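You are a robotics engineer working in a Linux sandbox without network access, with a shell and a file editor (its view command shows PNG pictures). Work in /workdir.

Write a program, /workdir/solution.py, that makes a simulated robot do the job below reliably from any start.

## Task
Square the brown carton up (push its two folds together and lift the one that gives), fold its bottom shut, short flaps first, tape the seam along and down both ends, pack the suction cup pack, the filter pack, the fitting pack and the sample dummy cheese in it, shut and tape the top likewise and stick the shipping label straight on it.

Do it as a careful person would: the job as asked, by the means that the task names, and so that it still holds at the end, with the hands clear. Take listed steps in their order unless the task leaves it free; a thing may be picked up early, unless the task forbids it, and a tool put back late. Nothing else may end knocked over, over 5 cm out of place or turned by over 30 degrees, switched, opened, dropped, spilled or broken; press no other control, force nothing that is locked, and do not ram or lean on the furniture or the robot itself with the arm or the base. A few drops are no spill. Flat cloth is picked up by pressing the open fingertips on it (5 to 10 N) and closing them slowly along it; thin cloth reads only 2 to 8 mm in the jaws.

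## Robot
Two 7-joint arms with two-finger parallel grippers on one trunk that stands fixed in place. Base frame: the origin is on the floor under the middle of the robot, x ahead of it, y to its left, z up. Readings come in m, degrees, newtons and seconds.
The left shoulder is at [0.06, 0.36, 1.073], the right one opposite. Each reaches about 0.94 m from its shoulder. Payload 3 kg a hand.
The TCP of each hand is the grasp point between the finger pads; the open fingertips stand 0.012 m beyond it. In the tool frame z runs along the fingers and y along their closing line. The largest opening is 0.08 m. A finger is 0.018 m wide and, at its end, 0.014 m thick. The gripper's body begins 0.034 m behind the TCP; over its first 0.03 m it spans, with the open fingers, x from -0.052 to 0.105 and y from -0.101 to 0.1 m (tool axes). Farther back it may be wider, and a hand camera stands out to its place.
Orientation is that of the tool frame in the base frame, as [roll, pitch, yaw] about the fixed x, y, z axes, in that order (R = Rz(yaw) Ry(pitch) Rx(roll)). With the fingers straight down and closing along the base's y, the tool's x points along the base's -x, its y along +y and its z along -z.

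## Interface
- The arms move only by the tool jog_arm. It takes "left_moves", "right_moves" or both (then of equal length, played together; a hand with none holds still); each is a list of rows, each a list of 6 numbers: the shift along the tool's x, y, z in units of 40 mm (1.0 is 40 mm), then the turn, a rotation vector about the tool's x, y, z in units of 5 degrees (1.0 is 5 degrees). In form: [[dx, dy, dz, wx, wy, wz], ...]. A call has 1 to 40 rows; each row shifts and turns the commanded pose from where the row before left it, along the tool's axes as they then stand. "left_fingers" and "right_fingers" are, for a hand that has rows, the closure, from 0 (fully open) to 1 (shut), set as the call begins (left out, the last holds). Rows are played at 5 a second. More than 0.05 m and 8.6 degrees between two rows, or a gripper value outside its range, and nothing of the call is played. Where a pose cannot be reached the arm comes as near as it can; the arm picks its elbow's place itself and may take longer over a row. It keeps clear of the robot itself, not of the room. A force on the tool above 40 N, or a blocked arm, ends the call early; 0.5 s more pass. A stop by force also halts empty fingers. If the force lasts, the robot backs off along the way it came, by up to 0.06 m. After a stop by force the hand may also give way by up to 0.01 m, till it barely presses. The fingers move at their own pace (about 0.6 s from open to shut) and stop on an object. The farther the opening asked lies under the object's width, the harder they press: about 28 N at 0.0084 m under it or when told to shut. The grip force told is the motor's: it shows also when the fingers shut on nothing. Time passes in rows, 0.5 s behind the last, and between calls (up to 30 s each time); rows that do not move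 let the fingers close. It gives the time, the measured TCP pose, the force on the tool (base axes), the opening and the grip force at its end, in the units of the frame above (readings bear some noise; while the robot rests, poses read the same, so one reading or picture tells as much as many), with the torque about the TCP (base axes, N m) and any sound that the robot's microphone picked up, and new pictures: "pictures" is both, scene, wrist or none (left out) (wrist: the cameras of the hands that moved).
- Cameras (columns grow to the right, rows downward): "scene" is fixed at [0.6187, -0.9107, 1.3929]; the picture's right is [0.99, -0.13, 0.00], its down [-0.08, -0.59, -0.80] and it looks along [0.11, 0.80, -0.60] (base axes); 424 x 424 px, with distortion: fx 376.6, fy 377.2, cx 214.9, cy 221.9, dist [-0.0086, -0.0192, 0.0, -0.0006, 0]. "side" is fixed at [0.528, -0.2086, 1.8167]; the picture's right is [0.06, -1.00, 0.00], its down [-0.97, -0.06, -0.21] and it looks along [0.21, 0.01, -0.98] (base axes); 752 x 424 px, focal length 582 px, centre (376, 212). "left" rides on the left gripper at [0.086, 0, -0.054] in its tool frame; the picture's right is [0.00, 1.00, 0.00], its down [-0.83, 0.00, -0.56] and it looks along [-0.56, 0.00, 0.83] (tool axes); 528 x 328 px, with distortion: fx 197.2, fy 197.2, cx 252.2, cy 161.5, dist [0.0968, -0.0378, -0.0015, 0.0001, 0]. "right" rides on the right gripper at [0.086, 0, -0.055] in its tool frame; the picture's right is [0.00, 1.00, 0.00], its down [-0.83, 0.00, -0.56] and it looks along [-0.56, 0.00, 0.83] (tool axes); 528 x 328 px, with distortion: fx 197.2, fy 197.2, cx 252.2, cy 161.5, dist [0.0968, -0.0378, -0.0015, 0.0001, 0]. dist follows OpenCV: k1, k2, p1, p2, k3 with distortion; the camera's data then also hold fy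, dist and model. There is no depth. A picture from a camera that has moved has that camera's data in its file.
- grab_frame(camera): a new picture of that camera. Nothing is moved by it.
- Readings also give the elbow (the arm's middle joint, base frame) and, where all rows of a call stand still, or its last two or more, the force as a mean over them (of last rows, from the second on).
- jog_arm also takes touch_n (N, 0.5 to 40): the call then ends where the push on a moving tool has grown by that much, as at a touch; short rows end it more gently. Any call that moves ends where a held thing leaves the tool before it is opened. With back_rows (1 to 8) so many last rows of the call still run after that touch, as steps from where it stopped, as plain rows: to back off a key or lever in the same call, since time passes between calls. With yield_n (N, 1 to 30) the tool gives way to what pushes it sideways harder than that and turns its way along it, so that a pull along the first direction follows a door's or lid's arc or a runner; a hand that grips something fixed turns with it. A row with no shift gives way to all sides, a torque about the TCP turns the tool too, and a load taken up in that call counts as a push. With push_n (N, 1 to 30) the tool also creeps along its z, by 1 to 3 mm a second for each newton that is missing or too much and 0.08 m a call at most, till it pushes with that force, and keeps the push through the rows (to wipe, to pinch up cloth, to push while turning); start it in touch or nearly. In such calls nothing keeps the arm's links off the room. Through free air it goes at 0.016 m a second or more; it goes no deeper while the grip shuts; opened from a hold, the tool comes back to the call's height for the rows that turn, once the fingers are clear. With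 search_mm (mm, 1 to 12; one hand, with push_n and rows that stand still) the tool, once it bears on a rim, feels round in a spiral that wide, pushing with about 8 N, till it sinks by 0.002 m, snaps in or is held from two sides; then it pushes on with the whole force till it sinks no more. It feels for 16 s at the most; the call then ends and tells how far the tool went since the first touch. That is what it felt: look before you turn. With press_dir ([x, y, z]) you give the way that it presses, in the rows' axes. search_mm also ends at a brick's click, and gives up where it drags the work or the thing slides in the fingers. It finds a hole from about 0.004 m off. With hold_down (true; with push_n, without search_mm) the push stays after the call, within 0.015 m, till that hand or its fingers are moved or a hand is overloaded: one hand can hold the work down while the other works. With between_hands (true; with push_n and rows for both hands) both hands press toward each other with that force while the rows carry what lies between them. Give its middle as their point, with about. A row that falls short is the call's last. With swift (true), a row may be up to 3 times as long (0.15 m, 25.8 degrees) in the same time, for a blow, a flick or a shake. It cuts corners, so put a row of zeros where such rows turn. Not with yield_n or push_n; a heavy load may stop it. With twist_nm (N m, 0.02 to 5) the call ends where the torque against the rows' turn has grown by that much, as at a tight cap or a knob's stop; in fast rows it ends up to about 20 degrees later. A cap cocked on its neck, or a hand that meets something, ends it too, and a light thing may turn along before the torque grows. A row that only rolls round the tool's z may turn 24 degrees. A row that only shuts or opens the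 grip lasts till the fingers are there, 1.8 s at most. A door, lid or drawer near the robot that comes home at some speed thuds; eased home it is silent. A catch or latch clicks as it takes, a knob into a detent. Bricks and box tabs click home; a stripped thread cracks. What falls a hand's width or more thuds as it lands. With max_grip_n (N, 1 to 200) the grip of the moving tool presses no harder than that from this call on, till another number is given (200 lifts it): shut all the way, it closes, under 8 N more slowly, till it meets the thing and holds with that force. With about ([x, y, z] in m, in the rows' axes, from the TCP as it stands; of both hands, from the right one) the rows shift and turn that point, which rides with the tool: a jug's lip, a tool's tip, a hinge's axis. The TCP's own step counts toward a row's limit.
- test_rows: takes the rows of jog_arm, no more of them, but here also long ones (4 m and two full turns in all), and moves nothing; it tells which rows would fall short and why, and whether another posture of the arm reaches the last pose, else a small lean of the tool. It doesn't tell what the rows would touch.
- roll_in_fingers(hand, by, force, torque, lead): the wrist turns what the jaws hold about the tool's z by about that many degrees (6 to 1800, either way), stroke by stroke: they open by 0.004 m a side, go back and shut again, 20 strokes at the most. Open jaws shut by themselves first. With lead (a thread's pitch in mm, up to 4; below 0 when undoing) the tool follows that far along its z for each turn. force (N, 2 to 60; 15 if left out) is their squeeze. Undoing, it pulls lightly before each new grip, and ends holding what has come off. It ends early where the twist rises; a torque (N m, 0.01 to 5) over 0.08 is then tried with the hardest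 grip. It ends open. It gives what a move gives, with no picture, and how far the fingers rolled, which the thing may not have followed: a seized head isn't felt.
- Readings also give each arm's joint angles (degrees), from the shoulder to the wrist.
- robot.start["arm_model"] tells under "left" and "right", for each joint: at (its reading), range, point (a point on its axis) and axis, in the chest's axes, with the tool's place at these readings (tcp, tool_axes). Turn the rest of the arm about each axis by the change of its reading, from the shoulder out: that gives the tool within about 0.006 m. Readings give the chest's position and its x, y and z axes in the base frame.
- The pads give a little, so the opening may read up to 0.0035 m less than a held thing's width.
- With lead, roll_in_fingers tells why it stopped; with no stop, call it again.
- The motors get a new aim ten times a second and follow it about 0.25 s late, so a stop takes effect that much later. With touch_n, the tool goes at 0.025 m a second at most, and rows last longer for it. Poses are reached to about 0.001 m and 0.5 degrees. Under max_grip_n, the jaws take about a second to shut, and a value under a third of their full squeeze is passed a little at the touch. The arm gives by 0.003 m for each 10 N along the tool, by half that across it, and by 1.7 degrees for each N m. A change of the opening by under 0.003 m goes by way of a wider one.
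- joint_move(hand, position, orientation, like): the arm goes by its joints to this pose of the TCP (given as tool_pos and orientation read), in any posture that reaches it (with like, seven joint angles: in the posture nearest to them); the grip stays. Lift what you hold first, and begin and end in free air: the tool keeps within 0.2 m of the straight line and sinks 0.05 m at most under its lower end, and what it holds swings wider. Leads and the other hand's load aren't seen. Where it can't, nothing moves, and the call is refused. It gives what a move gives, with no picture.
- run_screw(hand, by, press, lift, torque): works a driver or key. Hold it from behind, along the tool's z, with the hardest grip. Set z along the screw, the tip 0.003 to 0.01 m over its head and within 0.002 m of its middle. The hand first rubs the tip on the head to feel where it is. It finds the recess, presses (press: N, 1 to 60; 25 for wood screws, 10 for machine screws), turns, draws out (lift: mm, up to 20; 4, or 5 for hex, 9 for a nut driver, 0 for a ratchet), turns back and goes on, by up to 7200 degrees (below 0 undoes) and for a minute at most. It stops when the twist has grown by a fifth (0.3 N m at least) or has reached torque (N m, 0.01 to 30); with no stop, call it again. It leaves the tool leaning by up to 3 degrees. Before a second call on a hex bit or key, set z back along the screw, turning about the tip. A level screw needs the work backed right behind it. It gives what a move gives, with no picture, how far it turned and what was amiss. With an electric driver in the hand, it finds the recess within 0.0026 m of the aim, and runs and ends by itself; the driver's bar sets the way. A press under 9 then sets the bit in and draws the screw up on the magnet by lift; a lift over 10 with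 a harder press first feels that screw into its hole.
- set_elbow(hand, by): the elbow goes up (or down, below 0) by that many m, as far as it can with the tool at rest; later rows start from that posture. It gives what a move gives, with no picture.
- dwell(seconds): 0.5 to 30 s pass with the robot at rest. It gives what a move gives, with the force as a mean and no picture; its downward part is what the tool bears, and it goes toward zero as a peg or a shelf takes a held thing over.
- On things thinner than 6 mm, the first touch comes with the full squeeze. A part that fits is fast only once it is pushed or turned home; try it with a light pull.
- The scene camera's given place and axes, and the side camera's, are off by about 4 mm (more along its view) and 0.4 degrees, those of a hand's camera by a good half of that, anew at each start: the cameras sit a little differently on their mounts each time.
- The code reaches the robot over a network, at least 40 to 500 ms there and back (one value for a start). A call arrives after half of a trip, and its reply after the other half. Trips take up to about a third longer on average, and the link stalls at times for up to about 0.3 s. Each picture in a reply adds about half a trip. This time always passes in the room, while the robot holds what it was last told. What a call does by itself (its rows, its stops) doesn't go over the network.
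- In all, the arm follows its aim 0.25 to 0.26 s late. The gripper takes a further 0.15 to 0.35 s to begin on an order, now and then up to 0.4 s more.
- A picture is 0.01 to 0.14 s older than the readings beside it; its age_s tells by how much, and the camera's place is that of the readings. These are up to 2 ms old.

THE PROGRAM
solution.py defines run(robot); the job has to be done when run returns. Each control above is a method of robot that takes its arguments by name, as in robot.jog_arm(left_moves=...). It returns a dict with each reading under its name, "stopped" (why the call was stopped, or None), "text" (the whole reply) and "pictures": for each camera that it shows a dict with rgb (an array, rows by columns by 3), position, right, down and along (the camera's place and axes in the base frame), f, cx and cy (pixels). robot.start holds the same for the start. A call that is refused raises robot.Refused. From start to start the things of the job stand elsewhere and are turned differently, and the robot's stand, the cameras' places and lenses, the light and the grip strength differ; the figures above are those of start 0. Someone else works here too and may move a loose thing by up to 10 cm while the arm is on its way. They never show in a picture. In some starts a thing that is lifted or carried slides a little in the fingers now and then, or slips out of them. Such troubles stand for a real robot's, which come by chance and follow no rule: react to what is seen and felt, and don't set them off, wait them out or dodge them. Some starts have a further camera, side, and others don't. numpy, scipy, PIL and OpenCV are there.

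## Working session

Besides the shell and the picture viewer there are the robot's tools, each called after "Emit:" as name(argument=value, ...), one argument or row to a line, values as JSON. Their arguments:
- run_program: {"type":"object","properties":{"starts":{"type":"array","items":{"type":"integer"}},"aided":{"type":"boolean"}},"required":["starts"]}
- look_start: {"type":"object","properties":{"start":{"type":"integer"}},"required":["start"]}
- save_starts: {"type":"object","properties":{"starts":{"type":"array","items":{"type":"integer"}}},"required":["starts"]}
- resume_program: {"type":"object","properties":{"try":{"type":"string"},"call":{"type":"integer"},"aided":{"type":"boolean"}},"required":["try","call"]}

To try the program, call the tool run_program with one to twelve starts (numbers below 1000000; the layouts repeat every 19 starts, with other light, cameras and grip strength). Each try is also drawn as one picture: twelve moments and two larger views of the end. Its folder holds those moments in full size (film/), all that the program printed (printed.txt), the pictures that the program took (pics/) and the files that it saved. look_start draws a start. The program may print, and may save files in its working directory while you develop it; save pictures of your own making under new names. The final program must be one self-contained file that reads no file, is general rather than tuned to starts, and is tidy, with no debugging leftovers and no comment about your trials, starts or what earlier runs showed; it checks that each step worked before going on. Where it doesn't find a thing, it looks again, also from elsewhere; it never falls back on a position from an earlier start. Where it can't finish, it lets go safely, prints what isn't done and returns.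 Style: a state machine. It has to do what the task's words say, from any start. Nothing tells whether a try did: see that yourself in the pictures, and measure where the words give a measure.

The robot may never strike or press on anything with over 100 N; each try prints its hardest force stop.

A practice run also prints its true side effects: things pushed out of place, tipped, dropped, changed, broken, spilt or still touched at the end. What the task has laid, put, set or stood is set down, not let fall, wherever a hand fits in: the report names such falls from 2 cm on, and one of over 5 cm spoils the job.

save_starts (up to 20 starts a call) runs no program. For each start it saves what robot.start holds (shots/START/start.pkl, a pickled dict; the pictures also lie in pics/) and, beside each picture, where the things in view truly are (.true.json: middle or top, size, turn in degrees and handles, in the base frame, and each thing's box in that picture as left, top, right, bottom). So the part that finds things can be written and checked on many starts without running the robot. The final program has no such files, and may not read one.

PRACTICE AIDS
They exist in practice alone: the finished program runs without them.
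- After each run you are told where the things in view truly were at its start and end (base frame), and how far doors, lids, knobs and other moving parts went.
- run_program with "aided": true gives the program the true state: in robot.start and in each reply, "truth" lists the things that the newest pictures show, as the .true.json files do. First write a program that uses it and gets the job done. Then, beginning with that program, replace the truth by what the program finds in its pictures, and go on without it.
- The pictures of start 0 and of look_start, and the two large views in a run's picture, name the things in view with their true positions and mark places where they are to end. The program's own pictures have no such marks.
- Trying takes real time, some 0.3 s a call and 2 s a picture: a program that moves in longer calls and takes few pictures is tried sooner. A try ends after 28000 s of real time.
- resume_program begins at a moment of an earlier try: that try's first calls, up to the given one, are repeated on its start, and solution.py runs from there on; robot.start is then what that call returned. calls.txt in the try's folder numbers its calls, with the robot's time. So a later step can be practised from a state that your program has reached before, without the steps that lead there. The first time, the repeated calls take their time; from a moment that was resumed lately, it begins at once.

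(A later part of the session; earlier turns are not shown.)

```bash
cd /workdir; cat src/p5_plan.py
```

```text
# ---------------------------------------------------------------- planning room for the work

class Solid(NamedTuple):
    """An upright block that stands for something which the hands must keep off."""
    place: Place
    half: tuple
    top: float

    def gap(self, points):
        beside, above = self.place.outside(points, self.half), np.asarray(points)[..., 2] - self.top
        return np.hypot(np.maximum(beside, 0), np.maximum(above, 0)) + np.minimum(np.maximum(beside, above), 0)


def block(place, a, b, top):
    """A solid that spans the ranges a and b in the axes of place."""
    return Solid(Place(place.at(np.mean(a), np.mean(b)), place.yaw), (np.ptp(a) / 2, np.ptp(b) / 2), top)


def footprint(place, a, b, pitch=0.01):
    """Points that cover the ranges a and b in the axes of place."""
    along, across = (np.linspace(*r, int(np.ceil(np.ptp(r) / pitch)) + 1) for r in (a, b))
    return (place.p + along[:, None, None] * place.along + across[None, :, None] * place.across).reshape(-1, 3)


def hand_points(pose, opening):
    """Points on the fingers, the gripper's body, its camera and the wrist."""
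    finger = ((0.0, TIP), (0.014, TIP), (0.016, -0.01), (0.033, -0.034))
    points = [(x, s * (opening / 2 + y), z) for x in (-0.009, 0.009) for s in (1, -1) for y, z in finger]
    points += [(x, y, z) for x in (-0.032, 0.032) for y in np.linspace(-0.101, 0.101, 9) for z in (-0.034, -0.09)]
    points += [(x, y, z) for x in (-0.052, 0.06, 0.085, 0.105) for y in (-0.024, 0.024) for z in (-0.035, -0.07)]
    points += [(0.05 * cos(k), 0.05 * sin(k), z) for k in range(0, 360, 60) for z in (-0.13, -0.19)]
    return pose.p[..., None, :] + np.array(points) @ np.swapaxes(pose.R, -1, -2)


class Grip(NamedTuple):
    """A way to hold an item: pinched at this width or, with no width, pressed on from above to be slid."""
    hand: str
    pose: Pose
    width: float

    @property
    def opening(self):
        return min(self.width + 0.022, OPENING) if self.width else 0.004

    @property
    def closure(self):
        return 1 - self.opening / OPENING

    def moved(self, old, new):
        """The same grip on the item when it lies at new instead of old."""
        return self._replace(pose=self.pose.turned(rot(Z, wrap(new.yaw - old.yaw, 180)), old.p).shifted(new.p - old.p))


class Site:
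    """What is known of the table: its outline, what stands on it and where there is room."""

    MIDDLE, HALF, PITCH = (0.8, -0.25), (0.4, 0.8), 0.005
    SHEET = ((-0.18, 0.18), (-0.124, 0.124))

    def __init__(self, arms, table, shots, items, carton, gun, label):
        self.arms, self.table = arms, table
        self.items, self.carton, self.gun, self.label = items, carton, gun, label
        self.grid = level_grid((*self.MIDDLE, table), self.HALF, self.PITCH)
        wood = (np.max([s.sample(s.map("wood"), self.grid) for s in shots], axis=0) > 0.4).astype(np.uint8)
        wood = cv2.morphologyEx(wood, cv2.MORPH_OPEN, np.ones((3, 3), np.uint8))
        _, labels, stats, _ = cv2.connectedComponentsWithStats(wood)
        top = np.zeros_like(wood)
        outline = cv2.convexHull(cv2.findNonZero((labels == 1 + stats[1:, cv2.CC_STAT_AREA].argmax()).astype(np.uint8)))
        cv2.fillConvexPoly(top, outline, 1)
        self.inset = self._distance(top)
        middle = np.abs(self.grid[:, 0, 1] + 0.2) < 0.15
        self.edge = float(np.median(self.grid[0, top[middle].argmax(axis=1), 0]))
        strange = (wood == 0) & (self.grid[..., 0] > self.edge + 0.25)
        for solid in self.fixed() + self.loose():
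            strange &= solid.place.outside(self.grid, solid.half) > 0.035
        strange = cv2.morphologyEx(strange.astype(np.uint8), cv2.MORPH_OPEN, np.ones((7, 7), np.uint8))
        self.from_strange = self._distance(1 - strange) - self._distance(strange)

    def _distance(self, mask):
        return self.PITCH * cv2.distanceTransform(mask.astype(np.uint8), cv2.DIST_L2, 5)

    def _lookup(self, image, points):
        cell = np.round((np.asarray(points)[..., :2] - self.grid[0, 0, :2]) / self.PITCH).astype(int)
        return image[np.clip(cell[..., 1], 0, image.shape[0] - 1), np.clip(cell[..., 0], 0, image.shape[1] - 1)]

    def fixed(self):
        """The label feeder and the tape gun."""
        t = self.table
        return [block(self.label, (-0.036, 0.088), (-0.062, 0.062), t + 0.077),
                block(self.label, (-0.058, 0.0), (-0.039, 0.039), t + 0.077),
                block(self.gun, (-0.062, 0.08), (-0.013, 0.013), t + 0.045),
                block(self.gun, (0.078, 0.178), (-0.028, 0.082), t + 0.06),
                block(self.gun, (0.1, 0.156), (-0.028, 0.082), t + 0.06),
                block(self.gun, (0.17, 0.25), (-0.048, 0.02), t + 0.06)]

    def loose(self, but=None):
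        return [Solid(place, item.half, self.table + item.size[2]) for item, place in self.items.items() if item != but]

    def supposing(self, items):
        """The same site with just these items on it."""
        other = copy(self)
        other.items = items
        return other

    def shut_in(self, item, box):
        """Whether no hand could pinch this item beside the open carton when its turn comes."""
        left = {other: place for other, place in self.items.items() if ITEMS.index(other) >= ITEMS.index(item)}
        return not self.supposing(left).pinches(item, self.open_box(box))

    def open_box(self, box):
        """The upright carton with its long flaps spread."""
        return [block(box, (-0.11, 0.11), (-0.146, 0.146), self.table + 0.145),
                block(box, (-0.11, 0.11), (-0.08, 0.08), self.table + 0.175)]

    def sheet(self):
        return [block(self.carton, *self.SHEET, self.table + 0.013)]

    def gap(self, points, solids):
        """How far these points are from the solids and from whatever else stands at the back of the table."""
        points = np.asarray(points)
        strange = self._lookup(self.from_strange, points) + 0.4 * np.maximum(points[..., 2] - self.table - 0.03, 0)
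        return np.min([strange] + [solid.gap(points) for solid in solids], axis=0)

    def crowding(self, points, margin):
        return float(np.sum(np.maximum(margin - self.gap(points, self.fixed()), 0) ** 2)) * 1e4

    def room(self, hand, poses, opening, solids):
        """The hand's clearance in each of these poses; below 0 also where the arm can't reach it from above."""
        reached = np.minimum(self.arms.slack(hand, poses), self.arms.slack(hand, poses.up(0.09))) > 0
        reached &= self.arms.roll_margin(hand, poses) > 14
        points = hand_points(Pose(poses.p[reached], poses.R[reached]), opening)
        gaps = np.minimum(self.gap(points, self.fixed() + solids), 4 * (points[..., 2] - self.table - 0.002))
        room = np.full(len(reached), -1.0)
        room[reached] = gaps.min(axis=-1, initial=1.0) - 0.005
        return room

    def work_spot(self):
        """Where the carton is to stand, its seam pointing at the robot."""
        def cost(box):
            points = np.vstack([footprint(box, (-0.11, 0.11), (-0.15, 0.15)),
                                footprint(box, (-0.12, 0.08), (0.15, 0.2)),
                                footprint(box, (-0.11, 0.11), (-0.2, -0.15)),
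                                footprint(box, (0.11, 0.17), (-0.06, 0.08))]) + 0.03 * Z
            return self.crowding(points, 0.015) + 400 * (2 * (box.p[0] - 0.695) ** 2 + (box.p[1] + 0.21) ** 2)
        near = max(0.68, self.edge + 0.1)
        return min((Place(np.array([x, y, self.table]), 0.0) for x in near + np.arange(0, 0.031, 0.005)
                    for y in np.arange(-0.25, -0.169, 0.005)), key=cost)

    def squaring_spot(self):
        """Where the flat carton is to lie so that each hand can get at one of its folds."""
        def cost(sheet):
            points = np.vstack([footprint(sheet, *self.SHEET),
                                footprint(sheet, (-0.23, -0.18), (-0.1, 0.1)) + 0.045 * Z,
                                footprint(sheet, (-0.31, -0.23), (-0.025, 0.025)) + 0.045 * Z,
                                footprint(sheet, (0.18, 0.225), (-0.05, 0.05)),
                                footprint(sheet, (0.18, 0.275), (-0.1, 0.1)) + 0.035 * Z])
            slack = self.arms.slack("left", pointing(sheet.at(-0.175), sheet.along, 90))
            return (self.crowding(points, 0.012) + 1e5 * max(0.012 - slack, 0) ** 2
                    + 200 * (2 * (sheet.p[0] - 0.66) ** 2 + (sheet.p[1] + 0.28) ** 2))
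        near = max(0.635, self.edge + 0.055)
        return min((Place(np.array([x, y, self.table]), -90.0) for x in near + np.arange(0, 0.061, 0.01)
                    for y in np.arange(-0.36, -0.199, 0.01)), key=cost)

    def slide_route(self, goal):
        """Places through which the flat carton slides to goal without brushing anything."""
        def route(aside, turned):
            via = Place((self.carton.p + goal.p) / 2 + aside, self.carton.yaw + turned * (goal.yaw - self.carton.yaw))
            return [Place(a.p + f * (b.p - a.p), a.yaw + f * (b.yaw - a.yaw))
                    for a, b in ((self.carton, via), (via, goal)) for f in np.linspace(0.2, 1, 5)]

        def cost(places):
            length = sum(norm(b.p - a.p) for a, b in zip([self.carton] + places, places))
            over_edge = sum(max(self.edge + 0.05 - place.p[0], 0) for place in places)
            swept = sum(self.crowding(footprint(place, *self.SHEET, 0.015), 0.012) for place in places)
            return swept + 200 * over_edge + 10 * length + abs(places[4].yaw - (self.carton.yaw + goal.yaw) / 2) / 200
        shifts = np.arange(-0.06, 0.061, 0.03)
        return min((route(x * X + y * Y, turned) for x in shifts for y in shifts for turned in (0, 0.5, 1)), key=cost)

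    def work_zone(self, box, sheet):
        """The part of the table that squaring, standing up and shutting the carton need."""
        tall = self.table + 1
        return [block(box, (-0.2, 0.2), (-0.2, 0.165), tall),
                block(sheet, (-0.195, 0.2), (-0.135, 0.135), tall),
                block(sheet, (-0.225, 0.0), (-0.065, 0.065), tall),
                block(sheet, (-0.2, 0.0), (-0.3, -0.1), tall)]

    def _ranked(self, options, solids):
        """The grips that fit out of these (cost, grip), best first."""
        ranked = []
        for hand, opening in sorted({(grip.hand, grip.opening) for _, grip in options}):
            group = [(cost, grip) for cost, grip in options if (grip.hand, grip.opening) == (hand, opening)]
            poses = stack([grip.pose for _, grip in group])
            rooms, margins = self.room(hand, poses, opening, solids), self.arms.roll_margin(hand, poses)
            ranked += [(cost - 1500 * min(room, 0.012) - 0.05 * min(margin, 90), grip)
                       for (cost, grip), room, margin in zip(group, rooms, margins) if room > 0]
        return [grip for _, grip in sorted(ranked, key=lambda pair: pair[0])]

    def pinches(self, item, solids):
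        """Ways for either hand to pinch an item where it lies."""
        place, options = self.items[item], []
        for turn in range(0, 360, 20) if item.round else (0, 180) if item.size[0] > 0.065 else (0, 180, 90, 270):
            lengthwise = not item.round and turn % 180 == 90
            way = heading(place.yaw + turn)
            for lean in (0, 10, -10, 18, -18, -26, -34, -42):
                for depth in (0.02, 0.013):
                    for aside in (0,) if item.round or lengthwise else (0, 0.012, -0.012):
                        pose = pointing(place.at(0, 0, item.size[2] - depth) + aside * way, way, 90 - lean)
                        cost = abs(lean) + 25 * lengthwise + 600 * abs(aside) - 800 * depth
                        options += [(cost, Grip(hand, pose, item.size[0 if lengthwise else 1])) for hand in HANDS]
        return self._ranked(options, self.loose(item) + solids)

    def presses(self, item, solids):
        """Ways for either hand to set a corner of its fingertips on the middle of an item's top."""
        top, options = self.items[item].at(0, 0, item.size[2]), []
        for lean, toward in [(0, 0)] + [(lean, toward) for lean in (12, 22, 32) for toward in range(0, 360, 30)]:
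            for spin in range(0, 360, 30):
                R = rot(heading(toward), lean) @ frame(-Z, heading(spin))
                corner = np.array([*(-np.clip(10 * R[2, :2], -1, 1) * (0.009, 0.016)), TIP])
                options += [(lean, Grip(hand, Pose(top - R @ corner, R), 0.0)) for hand in HANDS]
        return self._ranked(options, self.loose(item) + solids)

    def _packing_poses(self, item, spots, yaws):
        """For each place of an item the upright poses that pinch it across, as packing needs them."""
        turns = np.arange(0, 360, 30) if item.round else np.array([0, 180])
        ways = np.radians(np.asarray(yaws, float)[:, None] + turns)
        ways = np.stack([np.cos(ways), np.sin(ways), 0 * ways], axis=-1)
        points = np.asarray(spots)[:, None] - item.aside * ways + (item.size[2] - item.depth + TIP) * Z
        R = np.stack([-ways, np.cross(Z, ways), 0 * ways - Z], axis=-1)
        return Pose(points.reshape(-1, 3), R.reshape(-1, 3, 3))

    def packing_grip(self, item, box):
        place = self.items[item]
        options = [(0, Grip("right", Pose(p, R), item.size[1]))
                   for p, R in zip(*self._packing_poses(item, [place.p], [place.yaw]))]
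        return next(iter(self._ranked(options, self.loose(item) + self.open_box(box))), None)

    def _free_places(self, item, keep_off, turns):
        """Middles and turns with which the item would lie on the table, clear of all else; and its room there."""
        place = self.items[item]
        spots = level_grid((0.72, 0.12, self.table), (0.18, 0.24), 0.012).reshape(-1, 3)
        spots = spots[self._lookup(self.inset, spots) > item.half[1]]
        found = []
        for turn in turns:
            rims = spots[:, None] + footprint(Place(0 * X, place.yaw + turn), *item.spans, 0.025)
            room = np.minimum(self.gap(rims, self.fixed() + self.loose(item)), self._lookup(self.inset, rims))
            free = np.minimum(room - 0.014, np.min([solid.gap(rims) for solid in keep_off], axis=0)).min(axis=1) > 0
            found.append((spots[free], np.full(free.sum(), turn), room.min(axis=1)[free]))
        return [np.concatenate(part) for part in zip(*found)]

    def carry(self, item, box, keep_off, solids, to_pack):
        """A pinch and a new place for an item: near, and if need be or can be ready for packing."""
        place, others = self.items[item], self.loose(item)
        spots, turns, rooms = self._free_places(item, keep_off, range(-82, 83, 15))
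        if not len(spots):
            return None
        poses = self._packing_poses(item, spots, place.yaw + turns)
        opening = Grip("right", None, item.size[1]).opening
        ready = np.minimum(self.room("right", poses, opening, others + self.open_box(box)) - 0.004,
                           self.arms.slack("right", poses.up(0.09)) - 0.006).reshape(len(spots), -1).max(axis=1)
        costs = (np.linalg.norm(spots - place.p, axis=1) + np.abs(turns) / 3000 - 4 * np.minimum(rooms, 0.04)
                 + np.where(ready > 0, -10 * np.minimum(ready, 0.015), 0.4 + 2 * np.maximum(0.08 - spots[:, 1], 0)))
        order = [i for i in np.argsort(costs) if ready[i] > 0 or not to_pack]
        spins = Rotation.from_rotvec(np.radians(turns)[:, None] * Z).as_matrix()
        grips = self.pinches(item, solids)
        for part in (order[:300], order[300:2500]):
            for grip in [g for hand in HANDS for g in [g for g in grips if g.hand == hand][:24:4]] if part else []:
                ends = Pose(spots[part] + spins[part] @ (grip.pose.p - place.p), spins[part] @ grip.pose.R)
                fits = self.room(grip.hand, ends, grip.opening, others + solids) > 0
                if fits.any():
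                    best = part[fits.argmax()]
                    return grip, Place(spots[best], place.yaw + turns[best])
        return None

    def slide(self, item, keep_off, solids, anyhow=True):
        """A press and a new place for an item that no pinch can take away: one where a pinch can, or else roomier."""
        place, others = self.items[item], self.fixed() + self.loose(item) + keep_off
        rim = footprint(place, *item.spans, 0.012)
        least = min(self.gap(rim, others).min() - 0.002, 0.008)
        options = []
        for step in [length * heading(k) for length in (0.05, 0.08, 0.11, 0.14) for k in range(0, 360, 15)]:
            clear = all(self.gap(rim + f * step, others).min() > least for f in np.linspace(0.125, 1, 8))
            if clear and self._lookup(self.inset, rim + step).min() > 0.02:
                room = min(self.gap(rim + step + 0.05 * Z, others).min(), self.gap(rim + step, others).min() + 0.03)
                after = self.supposing({**self.items, item: Place(place.p + step, place.yaw)})
                freed = bool(after.pinches(item, solids))
                if freed or anyhow:
                    options.append((norm(place.p + step - (0.68, 0.1, self.table)) - 2 * min(room, 0.08) - freed, step))
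        grips = self.presses(item, solids)[:40]
        for _, step in sorted(options, key=lambda option: option[0]):
            for grip in grips:
                way = stack([grip.pose.shifted(f * step) for f in (0.33, 0.67, 1)])
                if self.room(grip.hand, way, grip.opening, self.loose(item) + solids).min() > 0:
                    return grip, Place(place.p + step, place.yaw)
        return None

    def label_grip(self, hand):
        """The pose that pinches the label's overhanging edge from the front."""
        way = self.label.along
        return Pose(self.label.at(-0.054, 0, 0.084), frame(way * cos(38) - Z * sin(38), SIDE[hand] * self.label.across))

    def label_plan(self, box, spare):
        """The hand that fetches the label, and where the shut carton must stand so that both hands get at it."""
        for shift in np.arange(0, 0.34, 0.02):
            moved = Place(box.p + shift * Y, box.yaw)
            solid = block(moved, (-0.11, 0.11), (-0.08, 0.08), box.p[2] + 0.003)
            for hand in HANDS:
                pose, presser = self.label_grip(hand), OTHER[hand]
                way = stack([pose, pose.shifted(-0.04 * self.label.along), pose.up(0.06)])
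                if (self.arms.slack(hand, way).min() > 0.003 and solid.gap(hand_points(way, 0.04)).min() > 0.008
                        and self.arms.slack(presser, on_label(moved, presser, 0.042, 0.025)) > spare):
                    return hand, moved
        raise Setback("no hand can get at the label")
```

```bash
cd /workdir; sed -n 1,480p src/p6_job.py
```

```text
# ---------------------------------------------------------------- poses at the carton and with the tape gun
# A standing carton is a Place at the height of its long flaps' hinges, heading along its seam.

def resting(hand, beside=-0.2):
    """Where an idle hand waits while the other one works at y = beside."""
    out = max(0.18 if hand == "left" else 0.6, SIDE[hand] * beside + 0.38)
    return pointing(np.array([0.66, SIDE[hand] * out, 1.07]), X, 105)


def on_flap(hinge, inward, fold, r, way, dip, face=1):
    """Fingertips on a flap's outer (1) or inner (-1) face, r from its hinge, when it is folded in by fold."""
    normal = face * (Z * sin(fold) - inward * cos(fold))
    pose = pointing(hinge + r * (inward * sin(fold) + Z * cos(fold)), way, dip)
    return pose.shifted(normal * (0.002 + 0.009 * abs(normal @ pose.R[:, 0])))


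def on_long_flap(box, hand, a, fold, r, dip, face=1):
    inward = -SIDE[hand] * box.across
    return on_flap(box.at(a, SIDE[hand] * 0.076), inward, fold, r, inward, dip, face)


def long_flap_way(box, hand):
    """The poses in which a hand folds its long flap in from outside."""
    stages = [(-66, 0.056, 48), (-40, 0.056, 44), (-20, 0.056, 40), (0, 0.056, 38), (20, 0.053, 38),
              (40, 0.052, 38), (60, 0.05, 38), (75, 0.05, 38), (90, 0.05, 38)]
    return [on_long_flap(box, hand, 0.02 if hand == "left" else 0.04, *stage) for stage in stages]


def on_short_flap(box, hand, fold, r):
    """The left hand works on the near short flap and the right one on the far one."""
    inward, dip = SIDE[hand] * box.along, 45 if hand == "left" else 90
    return on_flap(box.at(-SIDE[hand] * 0.103, 0, -0.004), inward, fold, r, box.along, dip)


def on_wall(box, hand, half, dip, roll=0.0):
    """Open fingertips on the middle of a long wall, the carton being rolled about the line between the hands."""
    middle, inward = box.at(0, 0, -0.047), -SIDE[hand] * box.across
    pose = pointing(middle - inward * (half + 0.009 * abs(sin(dip))), inward, dip)
    return pose.turned(rot(box.across, roll), middle)


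def on_label(box, hand, a, h):
    """Fingertips over the label's place on the shut carton; the left hand leans to get that far."""
    pose = pointing(box.at(a, LABEL_ASIDE, h), -box.along, 75)
    return pose if hand == "right" else pose.turned(rot(box.along, -25), pose.tip).up(0.005)


def on_handle(middle, to_head, side, tilt):
    """The hand on the gun's handle, coming from that side of the gun and tilted toward its head."""
    return Pose(middle + 0.026 * to_head, frame(to_head * sin(tilt) - side * cos(tilt), -to_head))


def on_gun(roller, way, lean, tilt, length):
    """The hand that holds the gun's roller at this place, the gun leaning ahead in the way it is drawn."""
    to_head, to_roll = -Z * cos(lean) - way * sin(lean), Z * sin(lean) - way * cos(lean)
    return on_handle(roller - length * to_head + 0.033 * to_roll, to_head, np.cross(to_head, to_roll), tilt)


# ---------------------------------------------------------------- the job

class Job:
    """The state machine. Each state does one step, checks it and returns the next state."""

    TABLE_GUESS = 0.74
    WIDTH = 0.153
    GUN_WEIGHT = 4.0
    ROLLER_PUSH = 6.0
    TAPE_LEG = {False: 0.048, True: 0.043}
    RIM = {False: 0.172, True: 0.098}
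    # For each item: the end of the carton that it goes to, and how high its top then stands over the floor.
    BERTHS = ((1, 0.036), (-1, 0.04), (-1, 0.068), (1, 0.072))
    # After a setback in a state: the state to go on with, how often, and the hands that let go for it.
    RETRIES = {"survey": ("survey", 1, HANDS), "clear_room": ("clear_room", 6, HANDS),
               "lay_straight": ("lay_straight", 3, HANDS), "square_up": ("lay_straight", 3, HANDS),
               "true_up": ("true_up", 3, HANDS), "spread_flaps": ("see_again", 3, HANDS),
               "fold_short_flaps": ("see_again", 3, HANDS), "fold_left_flap": ("see_again", 3, HANDS),
               "fold_right_flap": ("fold_right_flap", 3, ["right"]), "hold_flaps": ("hold_flaps", 3, ["left"]),
               "take_gun": ("take_gun", 5, ["right"]), "aim_gun": ("return_gun", 3, []),
               "tape_far_half": ("shift_hold", 2, []), "shift_hold": ("tape_near_half", 2, []),
               "tape_near_half": ("cut_tape", 2, []),
               "cut_tape": ("cut_tape", 4, []), "return_gun": ("return_gun", 4, []),
               "check_tape": ("hold_flaps", 2, HANDS), "turn_over": ("see_again", 2, HANDS),
               "pack": ("pack", 8, HANDS), "check_packed": ("pack", 4, HANDS), "take_label": ("take_label", 3, HANDS),
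               "lay_label": ("take_label", 2, HANDS), "press_label": ("check_label", 1, HANDS)}

    def __init__(self, robot):
        self.robot, self.arms = robot, Arms(robot)
        self.table, self.mount, self.wood = self.TABLE_GUESS, {}, {}
        self.cruise = 1.08
        self.site = self.spot = self.sheet_spot = self.lying = None
        self.box, self.skew, self.flaps, self.upright = None, 0.0, "up", False
        self.gun_home, self.gun_tilt, self.gun_length, self.roller_height = None, 0.0, 0.0, 0.0
        self.load, self.labeller, self.torn = None, None, False
        self.tries, self.setbacks = Counter(), Counter()
        self.undone = ["square the carton up", "shut and tape its bottom", *("pack the " + i.name for i in ITEMS),
                       "shut and tape its top", "stick the label on"]

    def run(self):
        state = self.survey
        while state:
            self.tries[state.__name__] += 1
            try:
                state = state()
            except Exception as setback:
                print(f"{state.__name__}: {setback}")
                state = self.recover(state.__name__)
        print("Not done: " + "; ".join(self.undone) if self.undone else "The job is done.")

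    def done(self, step):
        self.undone = [other for other in self.undone if other != step]

    # ------------------------------------------------------------ after a setback

    def recover(self, name):
        """Frees the hands and gives the state to go on with, or None to give up."""
        self.setbacks[name] += 1
        following, limit, hands = self.RETRIES.get(name, (None, 0, HANDS))
        go_on = self.setbacks[name] <= limit
        for hand in reversed(hands if go_on else HANDS):
            for step in (self.put_back, self.open_and_rise, self.stand_by):
                try:
                    self.arms.true_up(hand)
                    step(hand)
                except (Setback, self.robot.Refused) as setback:
                    print(f"while letting go: {setback}")
        return getattr(self, following) if go_on else None

    def holds(self, hand):
        return bool(self.load) and self.load.hand == hand and self.arms.width(hand) > 0.6 * self.load.width

    def put_back(self, hand):
        """Sets down what the hand still holds: where it came from or, if it is the carton, straight below."""
        arms, pose = self.arms, self.arms.aim[hand]
        if self.holds(hand) and self.load.pose is None:
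            arms.go(hand, pose.up(-0.05), touch_n=2.5, step=0.004)
        elif self.holds(hand):
            if norm((pose.p - self.load.pose.p)[:2]) > 0.02:
                arms.go(hand, arms.within_reach(hand, pose.up(0.1)))
                self.travel(**{hand: self.load.pose.up(0.04)})
            self.set_down(self.load)
        if self.load and self.load.hand == hand:
            self.load = None

    def open_and_rise(self, hand):
        arms, pose = self.arms, self.arms.aim[hand]
        arms.grip(hand, max(1 - (arms.width(hand) + 0.02) / OPENING, 0))
        if pose.p[2] < self.cruise:
            arms.go(hand, arms.within_reach(hand, pose.shifted(0.015 * Z - 0.04 * pose.R[:, 2])), step=0.015)

    def see_again(self):
        """Looks for the carton anew and takes the work on its flaps up where it broke off."""
        self.see_box()
        return {"up": self.spread_flaps, "taped": self.turn_over}.get(self.flaps, self.fold_short_flaps)

    # ------------------------------------------------------------ moving about and looking

    def travel(self, lf=None, rf=None, **goals):
        """Takes hands up, across above everything on the table and down to these poses."""
        arms, ways = self.arms, {}
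        for hand, goal in goals.items():
            over = [pose.at_height(max(pose.p[2], self.cruise)) for pose in (arms.aim[hand], goal)]
            ways[hand] = [arms.within_reach(hand, pose) for pose in over] + [goal]
        arms.move(**ways, lf=lf, rf=rf, step=0.046, turn=8.1)
        arms.true_up(*goals)

    def stand_by(self, *hands, beside=-0.2):
        """Takes idle hands aside, well clear of work at y = beside, and out of a wound posture."""
        arms, goals = self.arms, {}
        for hand in hands:
            here, rest = arms.aim[hand].p, resting(hand, beside)
            if here[2] < rest.p[2] - 0.01 or SIDE[hand] * (rest.p[1] - here[1]) > 0.02:
                goals[hand] = rest
        stuck = False
        try:
            if goals:
                self.travel(**goals)
        except Setback:
            stuck = True
            if any(arms.pose(hand).p[2] < self.cruise - 0.02 for hand in goals):
                raise
        for hand in hands:
            if arms.wound(hand) or stuck and hand in goals:
                arms.swing_to(hand, resting(hand, beside))

    def reach_in(self, force=6, **goals):
        """The last bit of an approach, which nothing may stop."""
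        if self.arms.move(**goals, touch_n=force, step=0.005):
            raise Setback("a hand met something on its way in")

    def look(self, hand):
        """A picture from a hand's camera. The first one, with the fingers open, also calibrates it."""
        picture, tool = self.robot.grab_frame(camera=hand)["pictures"][hand], self.arms.pose(hand)
        if hand not in self.mount:
            self.mount[hand] = Shot(picture, tool).find_mount(Shot(self.robot.start["pictures"][hand], tool))
            self.wood[hand] = Shot(picture, tool).wood(self.table)
        return Shot(picture, tool, self.mount[hand]).balance(self.wood[hand])

    def look_from(self, hand, x, y, z=1.07, way=X):
        pose = self.arms.within_reach(hand, pointing(np.array([x, y, z]), way, 105))
        self.travel(**{hand: pose, hand[0] + "f": 0})
        return self.look(hand)

    def search(self, name, find, views, shots=()):
        """What find sees in these pictures, or else from one of these views (hand, x, y)."""
        found = find(shots) if shots else None
        for hand, x, y in views:
            if found is None:
                self.stand_by(OTHER[hand], beside=y)
                found = find([self.look_from(hand, x, y)])
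        if found is None:
            raise Setback(f"the {name} is not to be seen")
        return found

    def on_table(self, x, y):
        return np.array([x, y, self.table])

    def see_item(self, item, shots=()):
        return self.search(item.name, lambda s: item.pattern.find(s, self.on_table(0.72, 0.05), (0.22, 0.33)),
                           [("left", 0.66, 0.16), ("left", 0.74, 0.05), ("right", 0.7, -0.1), ("left", 0.6, 0.28),
                            ("right", 0.66, -0.35)], shots)

    def see_sheet(self, shots=()):
        return self.search("flat carton", lambda s: FLAT_CARTON.find(s, self.on_table(0.72, -0.3), (0.16, 0.2)),
                           [("right", 0.66, -0.28), ("right", 0.72, -0.36), ("right", 0.6, -0.2)], shots)

    def see_gun(self):
        """The right hand looks for the tape gun, first where it lay last. The left hand may be holding flaps."""
        views = [(*self.site.gun.at(0.05)[:2], self.table + 0.24), (0.66, -0.6), (0.72, -0.52), (0.68, -0.72)]
        for view in views:
            gun = find_gun([self.look_from("right", *view)], self.on_table(0.78, -0.58), (0.22, 0.28))
            if gun:
                return gun
        raise Setback("the tape gun is not to be seen")

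    def see_label(self, shots=()):
        return self.search("label", lambda s: LABEL.find(s, self.on_table(0.88, 0.05), (0.13, 0.25)),
                           [("left", 0.74, 0.1), ("right", 0.74, -0.1), ("left", 0.74, 0.22)], shots)

    def locate_box(self, shot):
        """Takes the standing carton's place from this picture, looking farther afield if it isn't plain nearby."""
        for reach, least in ((0.03 if self.flaps == "up" else 0.018, 0.46), (0.11, 0.4)):
            box, skew = find_box(shot, self.box, self.skew, self.flaps, reach)
            if box.score > least:
                self.box, self.skew = box, skew
                return True
        return False

    def see_box(self, way=X):
        """Looks down at the standing carton and gives the picture."""
        self.stand_by("left", beside=self.box.p[1])
        for aside, above in ((0.0, 0.17), (-0.05, 0.22)):
            shot = self.look_from("right", *self.box.at(0, aside, above), way)
            if self.locate_box(shot):
                return shot
        raise Setback("the carton is not to be seen")

    # ------------------------------------------------------------ making room

    def survey(self):
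        arms = self.arms
        arms.move(**{hand: arms.aim[hand].at_height(self.cruise) for hand in HANDS}, lf=0, rf=0)
        for hand in reversed(HANDS):
            arms.swing_to(hand, resting(hand))
        right, left = self.look("right"), self.look("left")
        middle = self.look_from("right", 0.66, -0.25)
        self.feel_table(self.see_sheet([middle]))
        items = {item: self.see_item(item, [left, middle]) for item in ITEMS}
        gun = self.search("tape gun", lambda shots: find_gun(shots, self.on_table(0.78, -0.6), (0.2, 0.24)),
                          [("right", 0.72, -0.52), ("right", 0.68, -0.72)], [right])
        self.site = Site(arms, self.table, [left, middle, right], items, self.see_sheet([middle]), gun,
                         self.see_label([left, middle]))
        self.spot, self.sheet_spot = self.site.work_spot(), self.site.squaring_spot()
        self.cruise = self.table + 0.2
        return self.clear_room

    def feel_table(self, sheet):
        """Finds the table's height by touching the flat carton."""
        pose = pointing(sheet.at(0, 0, 0.013), sheet.across, 90)
        self.travel(right=self.arms.within_reach("right", pose.up(0.03)))
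        if not self.arms.go("right", self.arms.aim["right"].up(-0.06), touch_n=3, step=0.005):
            raise Setback("the table is not to be felt")
        self.table = self.arms.pose("right").tip[2] - 0.013
        self.arms.go("right", self.arms.aim["right"].up(0.1))

    def clear_room(self):
        """Moves one item that is in the way of the carton, or that the carton would shut in."""
        site = self.site
        sweep = [block(place, (-0.19, 0.19), (-0.134, 0.134), 2) for place in site.slide_route(self.sheet_spot)[1:]]
        zone = site.work_zone(self.spot, self.sheet_spot) + sweep
        in_way = [item for item, place in site.items.items()
                  if min(solid.gap(footprint(place, *item.spans)).min() for solid in zone) < -0.004]
        shut_in = [item for item in ITEMS
                   if item not in in_way and self.tries[item.name] < 2 and site.shut_in(item, self.spot)]
        plans = (lambda item: site.carry(item, self.spot, zone + site.sheet(), site.sheet(), False),
                 lambda item: site.slide(item, site.sheet(), site.sheet(), item in in_way))
        for plan in plans if self.tries["clear_room"] < 16 else ():
            for item in in_way + shut_in:
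                move = plan(item)
                if move:
                    self.shift_item(item, *move)
                    return self.clear_room
        if in_way:
            raise Setback(f"the {in_way[0].name} can't be moved out of the way")
        return self.lay_straight

    def hover(self, item, grip):
        """Looks at an item from just above a grip. Gives the grip put right, or None if the item has moved."""
        hand, old = grip.hand, self.site.items[item]
        self.stand_by(OTHER[hand], beside=grip.pose.p[1])
        self.travel(**{hand: grip.pose.up(0.09), hand[0] + "f": 0})
        new = self.site.items[item] = item.pattern.find([self.look(hand)], old.p, (0.13, 0.13)) or self.see_item(item)
        if norm(new.p - old.p) > 0.012 or abs(wrap(new.yaw - old.yaw, 180)) > 10:
            return None
        return grip.moved(old, new)

    def pick(self, grip):
        arms, hand = self.arms, grip.hand
        self.travel_down(hand, grip.pose, grip.closure)
        self.reach_in(**{hand: grip.pose})
        self.load = grip
        arms.grip(hand, 1)
        self.check_grip()
        arms.go(hand, grip.pose.up(0.06), step=0.015)
        self.check_grip()

    def travel_down(self, hand, pose, closure):
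        self.arms.go(hand, [self.arms.within_reach(hand, pose.up(0.09)), pose.up(0.032)], closure, step=0.015)

    def check_grip(self):
        hand, _, width = self.load
        if not -0.006 < self.arms.width(hand) - width < 0.004:
            raise Setback(f"the {hand} hand's jaws read {self.arms.width(hand):.3f} m instead of {width:.3f} m")

    def set_down(self, grip):
        """Lowers the load till the table bears it, and lets go."""
        self.arms.go(grip.hand, grip.pose.up(-0.008), touch_n=3, step=0.004)
        self.arms.grip(grip.hand, grip.closure)
        self.load = None

    def shift_item(self, item, grip, goal):
        """Carries or slides an item to a new place and looks where it has come to lie."""
        arms, hand = self.arms, grip.hand
        end = grip.moved(self.site.items[item], goal)
        self.stand_by(OTHER[hand], beside=end.pose.p[1])
        grip = self.hover(item, grip)
        if grip is None:
            return
        if grip.width:
            self.pick(grip)
            self.travel(**{hand: end.pose.up(0.016)})
            self.load = end
            self.check_grip()
            self.set_down(end)
        else:
            self.travel_down(hand, grip.pose.up(-0.02), grip.closure)
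            if not arms.go(hand, grip.pose.up(-0.008), touch_n=2, step=0.004):
                raise Setback(f"the {item.name} is not to be felt")
            arms.press(hand, 5)
            arms.press(hand, 5, to=arms.aim[hand].shifted(goal.p - self.site.items[item].p), step=0.006)
        self.tries[item.name] += 1
        self.site.items[item] = goal
        arms.go(hand, arms.within_reach(hand, arms.aim[hand].up(0.09)), step=0.02)
        arms.grip(hand, 0)
        self.site.items[item] = item.pattern.find([self.look(hand)], goal.p, (0.13, 0.13)) or self.see_item(item)

    # ------------------------------------------------------------ squaring the carton up

    def lay_straight(self):
        """Slides the flat carton under the fingertips to where both hands get at its folds."""
        arms, site, goal = self.arms, self.site, self.sheet_spot
        self.stand_by("left")
        sheet = site.carton = self.see_sheet([self.look_from("right", *site.carton.p[:2], self.table + 0.23)])
        if norm(sheet.p - goal.p) < 0.014 and abs(sheet.yaw - goal.yaw) < 3:
            return self.square_up
        if self.tries["lay_straight"] > 8:
            raise Setback("the flat carton doesn't come to lie straight")
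        pose = pointing(sheet.at(0, 0, 0.013), sheet.across, 90)
        self.travel(right=pose.up(0.012))
        if not arms.go("right", pose.up(-0.008), touch_n=3, step=0.004):
            raise Setback("the flat carton is not to be felt")
        arms.press("right", 10)
        pose = arms.aim["right"]
        way = [pose.turned(rot(Z, 1.1 * (place.yaw - sheet.yaw)), sheet.p).shifted(place.p - sheet.p)
               for place in site.slide_route(goal)]
        arms.press("right", 10, to=way, step=0.01, turn=2.5)
        arms.go("right", arms.aim["right"].up(0.05))
        site.carton = goal
        return self.lay_straight

    def square_up(self):
        """Pushes the two folds together and lifts the right one, till the carton lies open on its front wall."""
        arms, sheet = self.arms, self.site.carton
        u = sheet.along

        def axes(lean):
            return pointing(sheet.p, u, 90 - lean).R

        left, right = Pose(sheet.at(-0.196, 0, 0.015), axes(0)), Pose(sheet.at(0.202, 0, 0.017), axes(-20))
        self.travel(left=left.up(0.025), right=right.up(0.025), lf=0.4, rf=0.4)
        self.reach_in(left=left, right=right)
        arms.press("right", 9, rows=14, toward=-u)
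        left, right = arms.pose("left"), arms.pose("right")
        if abs((right.p - left.p) @ u - 0.3805) > 0.008:
            raise Setback("the fingers are not at the carton's folds")
        fold = at_height(left.p + 0.0095 * u, self.table + 0.005)
        offsets = left.R.T @ (left.p - fold), right.R.T @ (right.p - fold - 0.36 * u)

        def both(shear, lift, left_lean, right_lean, shift):
            """The carton opened by shear, standing on its lowest fold with its front wall raised by lift."""
            low = fold + (0.21 + shift) * u
            ends = low + 0.21 * (Z * sin(lift) - u * cos(lift)), low + 0.15 * (u * cos(shear - lift) + Z * sin(shear - lift))
            squeeze = 0.0015 * unit(ends[1] - ends[0])
            return [Pose(end + side * squeeze + axes(lean) @ offset, axes(lean))
                    for end, side, lean, offset in zip(ends, (1, -1), (left_lean, -right_lean), offsets)]

        opening = [(10, 0, 0, 20), (20, 0, 0, 16), (30, 0, 0, 12), (40, 2, 3, 10), (50, 10, 10, 10), (60, 18, 16, 12),
                   (75, 28, 22, 15), (90, 35, 28, 18), (105, 38, 34, 18), (118, 40, 40, 18)]
        easing = [(105, 38, 36, 15), (95, 30, 32, 12), (86, 21, 29, 12), (78, 13, 27, 12), (72, 7, 25, 12)]
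        steps = [both(*row, 0.001 * max(row[0] - 40, 0)) for row in opening] + [both(*row, 0.078) for row in easing]
        for part in (steps[:5], steps[5:]):
            arms.move(*zip(*part), step=0.008, turn=3)
            if part[0] is steps[0] and (arms.force("right") - arms.force("left")) @ u < 3:
                raise Setback("the carton has slipped from between the hands")
        left, right = steps[-1]
        arms.move(left=left.shifted(-0.012 * u), right=right.shifted(0.025 * u), step=0.004)
        self.cruise = self.table + 0.25
        self.lying = Place(at_height(fold + 0.183 * u, self.table), sheet.yaw)
        return self.stand_up

    def stand_up(self):
        """Takes the opened carton by its upper bottom flap and stands it on its top flaps."""
        arms, lying = self.arms, self.lying
        u, v = lying.along, lying.across
        grip = Pose(lying.at(0.002, -0.107, 0.138), rot(Z, -22) @ frame(v, -u))
        self.travel(right=resting("right"), left=grip.shifted(-0.05 * v), lf=0.3)
        self.reach_in(left=grip)
        self.load = Grip("left", None, 0.003)
        arms.grip("left", 1)
        self.check_card("left")
        end = self.spot.at(-0.034, 0.068)
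        way = [grip.up(0.015)]
        for f in np.linspace(0.1, 1, 10):
            tip, turn = 90 * min(f / 0.7, 1), max(f - 0.3, 0) / 0.7
            middle = grip.p + f * (end - grip.p)
            height = self.table + 0.231 * sin(tip) + 0.137 * cos(tip) + 0.015
            way.append(Pose(at_height(middle, height), rot(Z, -turn * lying.yaw) @ rot(-u, tip) @ grip.R))
        arms.go("left", way, step=0.015, turn=4)
        self.check_card("left")
        arms.go("left", way[-1].up(-0.022), touch_n=2.5, step=0.003)
        arms.grip("left", 0.5)
        self.load = None
        arms.go("left", arms.aim["left"].shifted(-0.05 * arms.aim["left"].R[:, 2]))
        self.cruise = self.table + 0.31
        self.box, self.skew = Place(self.spot.at(0.015, 0, self.RIM[False]), 0.0), -27.0
        return self.true_up

    def check_card(self, hand):
        if not 0.0015 < self.arms.width(hand) < 0.0065:
            raise Setback(f"the {hand} hand doesn't hold a flap")

    def true_up(self):
        """Pinches both long flaps and shears the standing carton till it stays square, at its spot."""
        arms, spot = self.arms, self.spot
        self.see_box()
        box, shear = self.box, self.skew
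        if abs(shear) < 3.5 and norm((box.p - spot.p)[:2]) < 0.012 and abs(box.yaw) < 4:
            self.done("square the carton up")
            return self.spread_flaps
        if self.tries["true_up"] > 7:
            raise Setback("the carton doesn't stay square")

        def pinches(place, skew, lift=0.0):
            half = self.WIDTH / 2 * heading(place.yaw + 90 + skew)
            left = pointing(place.at(-0.076, 0, 0.05 + lift) + half, place.along, 66)
            return left, pointing(place.at(0.08, 0, 0.05 + lift) - half, -place.along, 92)

        def sheared(skew, lift=0.005):
            return pinches(Place(at_height(spot.p, box.p[2]) - self.WIDTH / 2 * max(sin(skew), 0) * X, 0.0), skew, lift)
```

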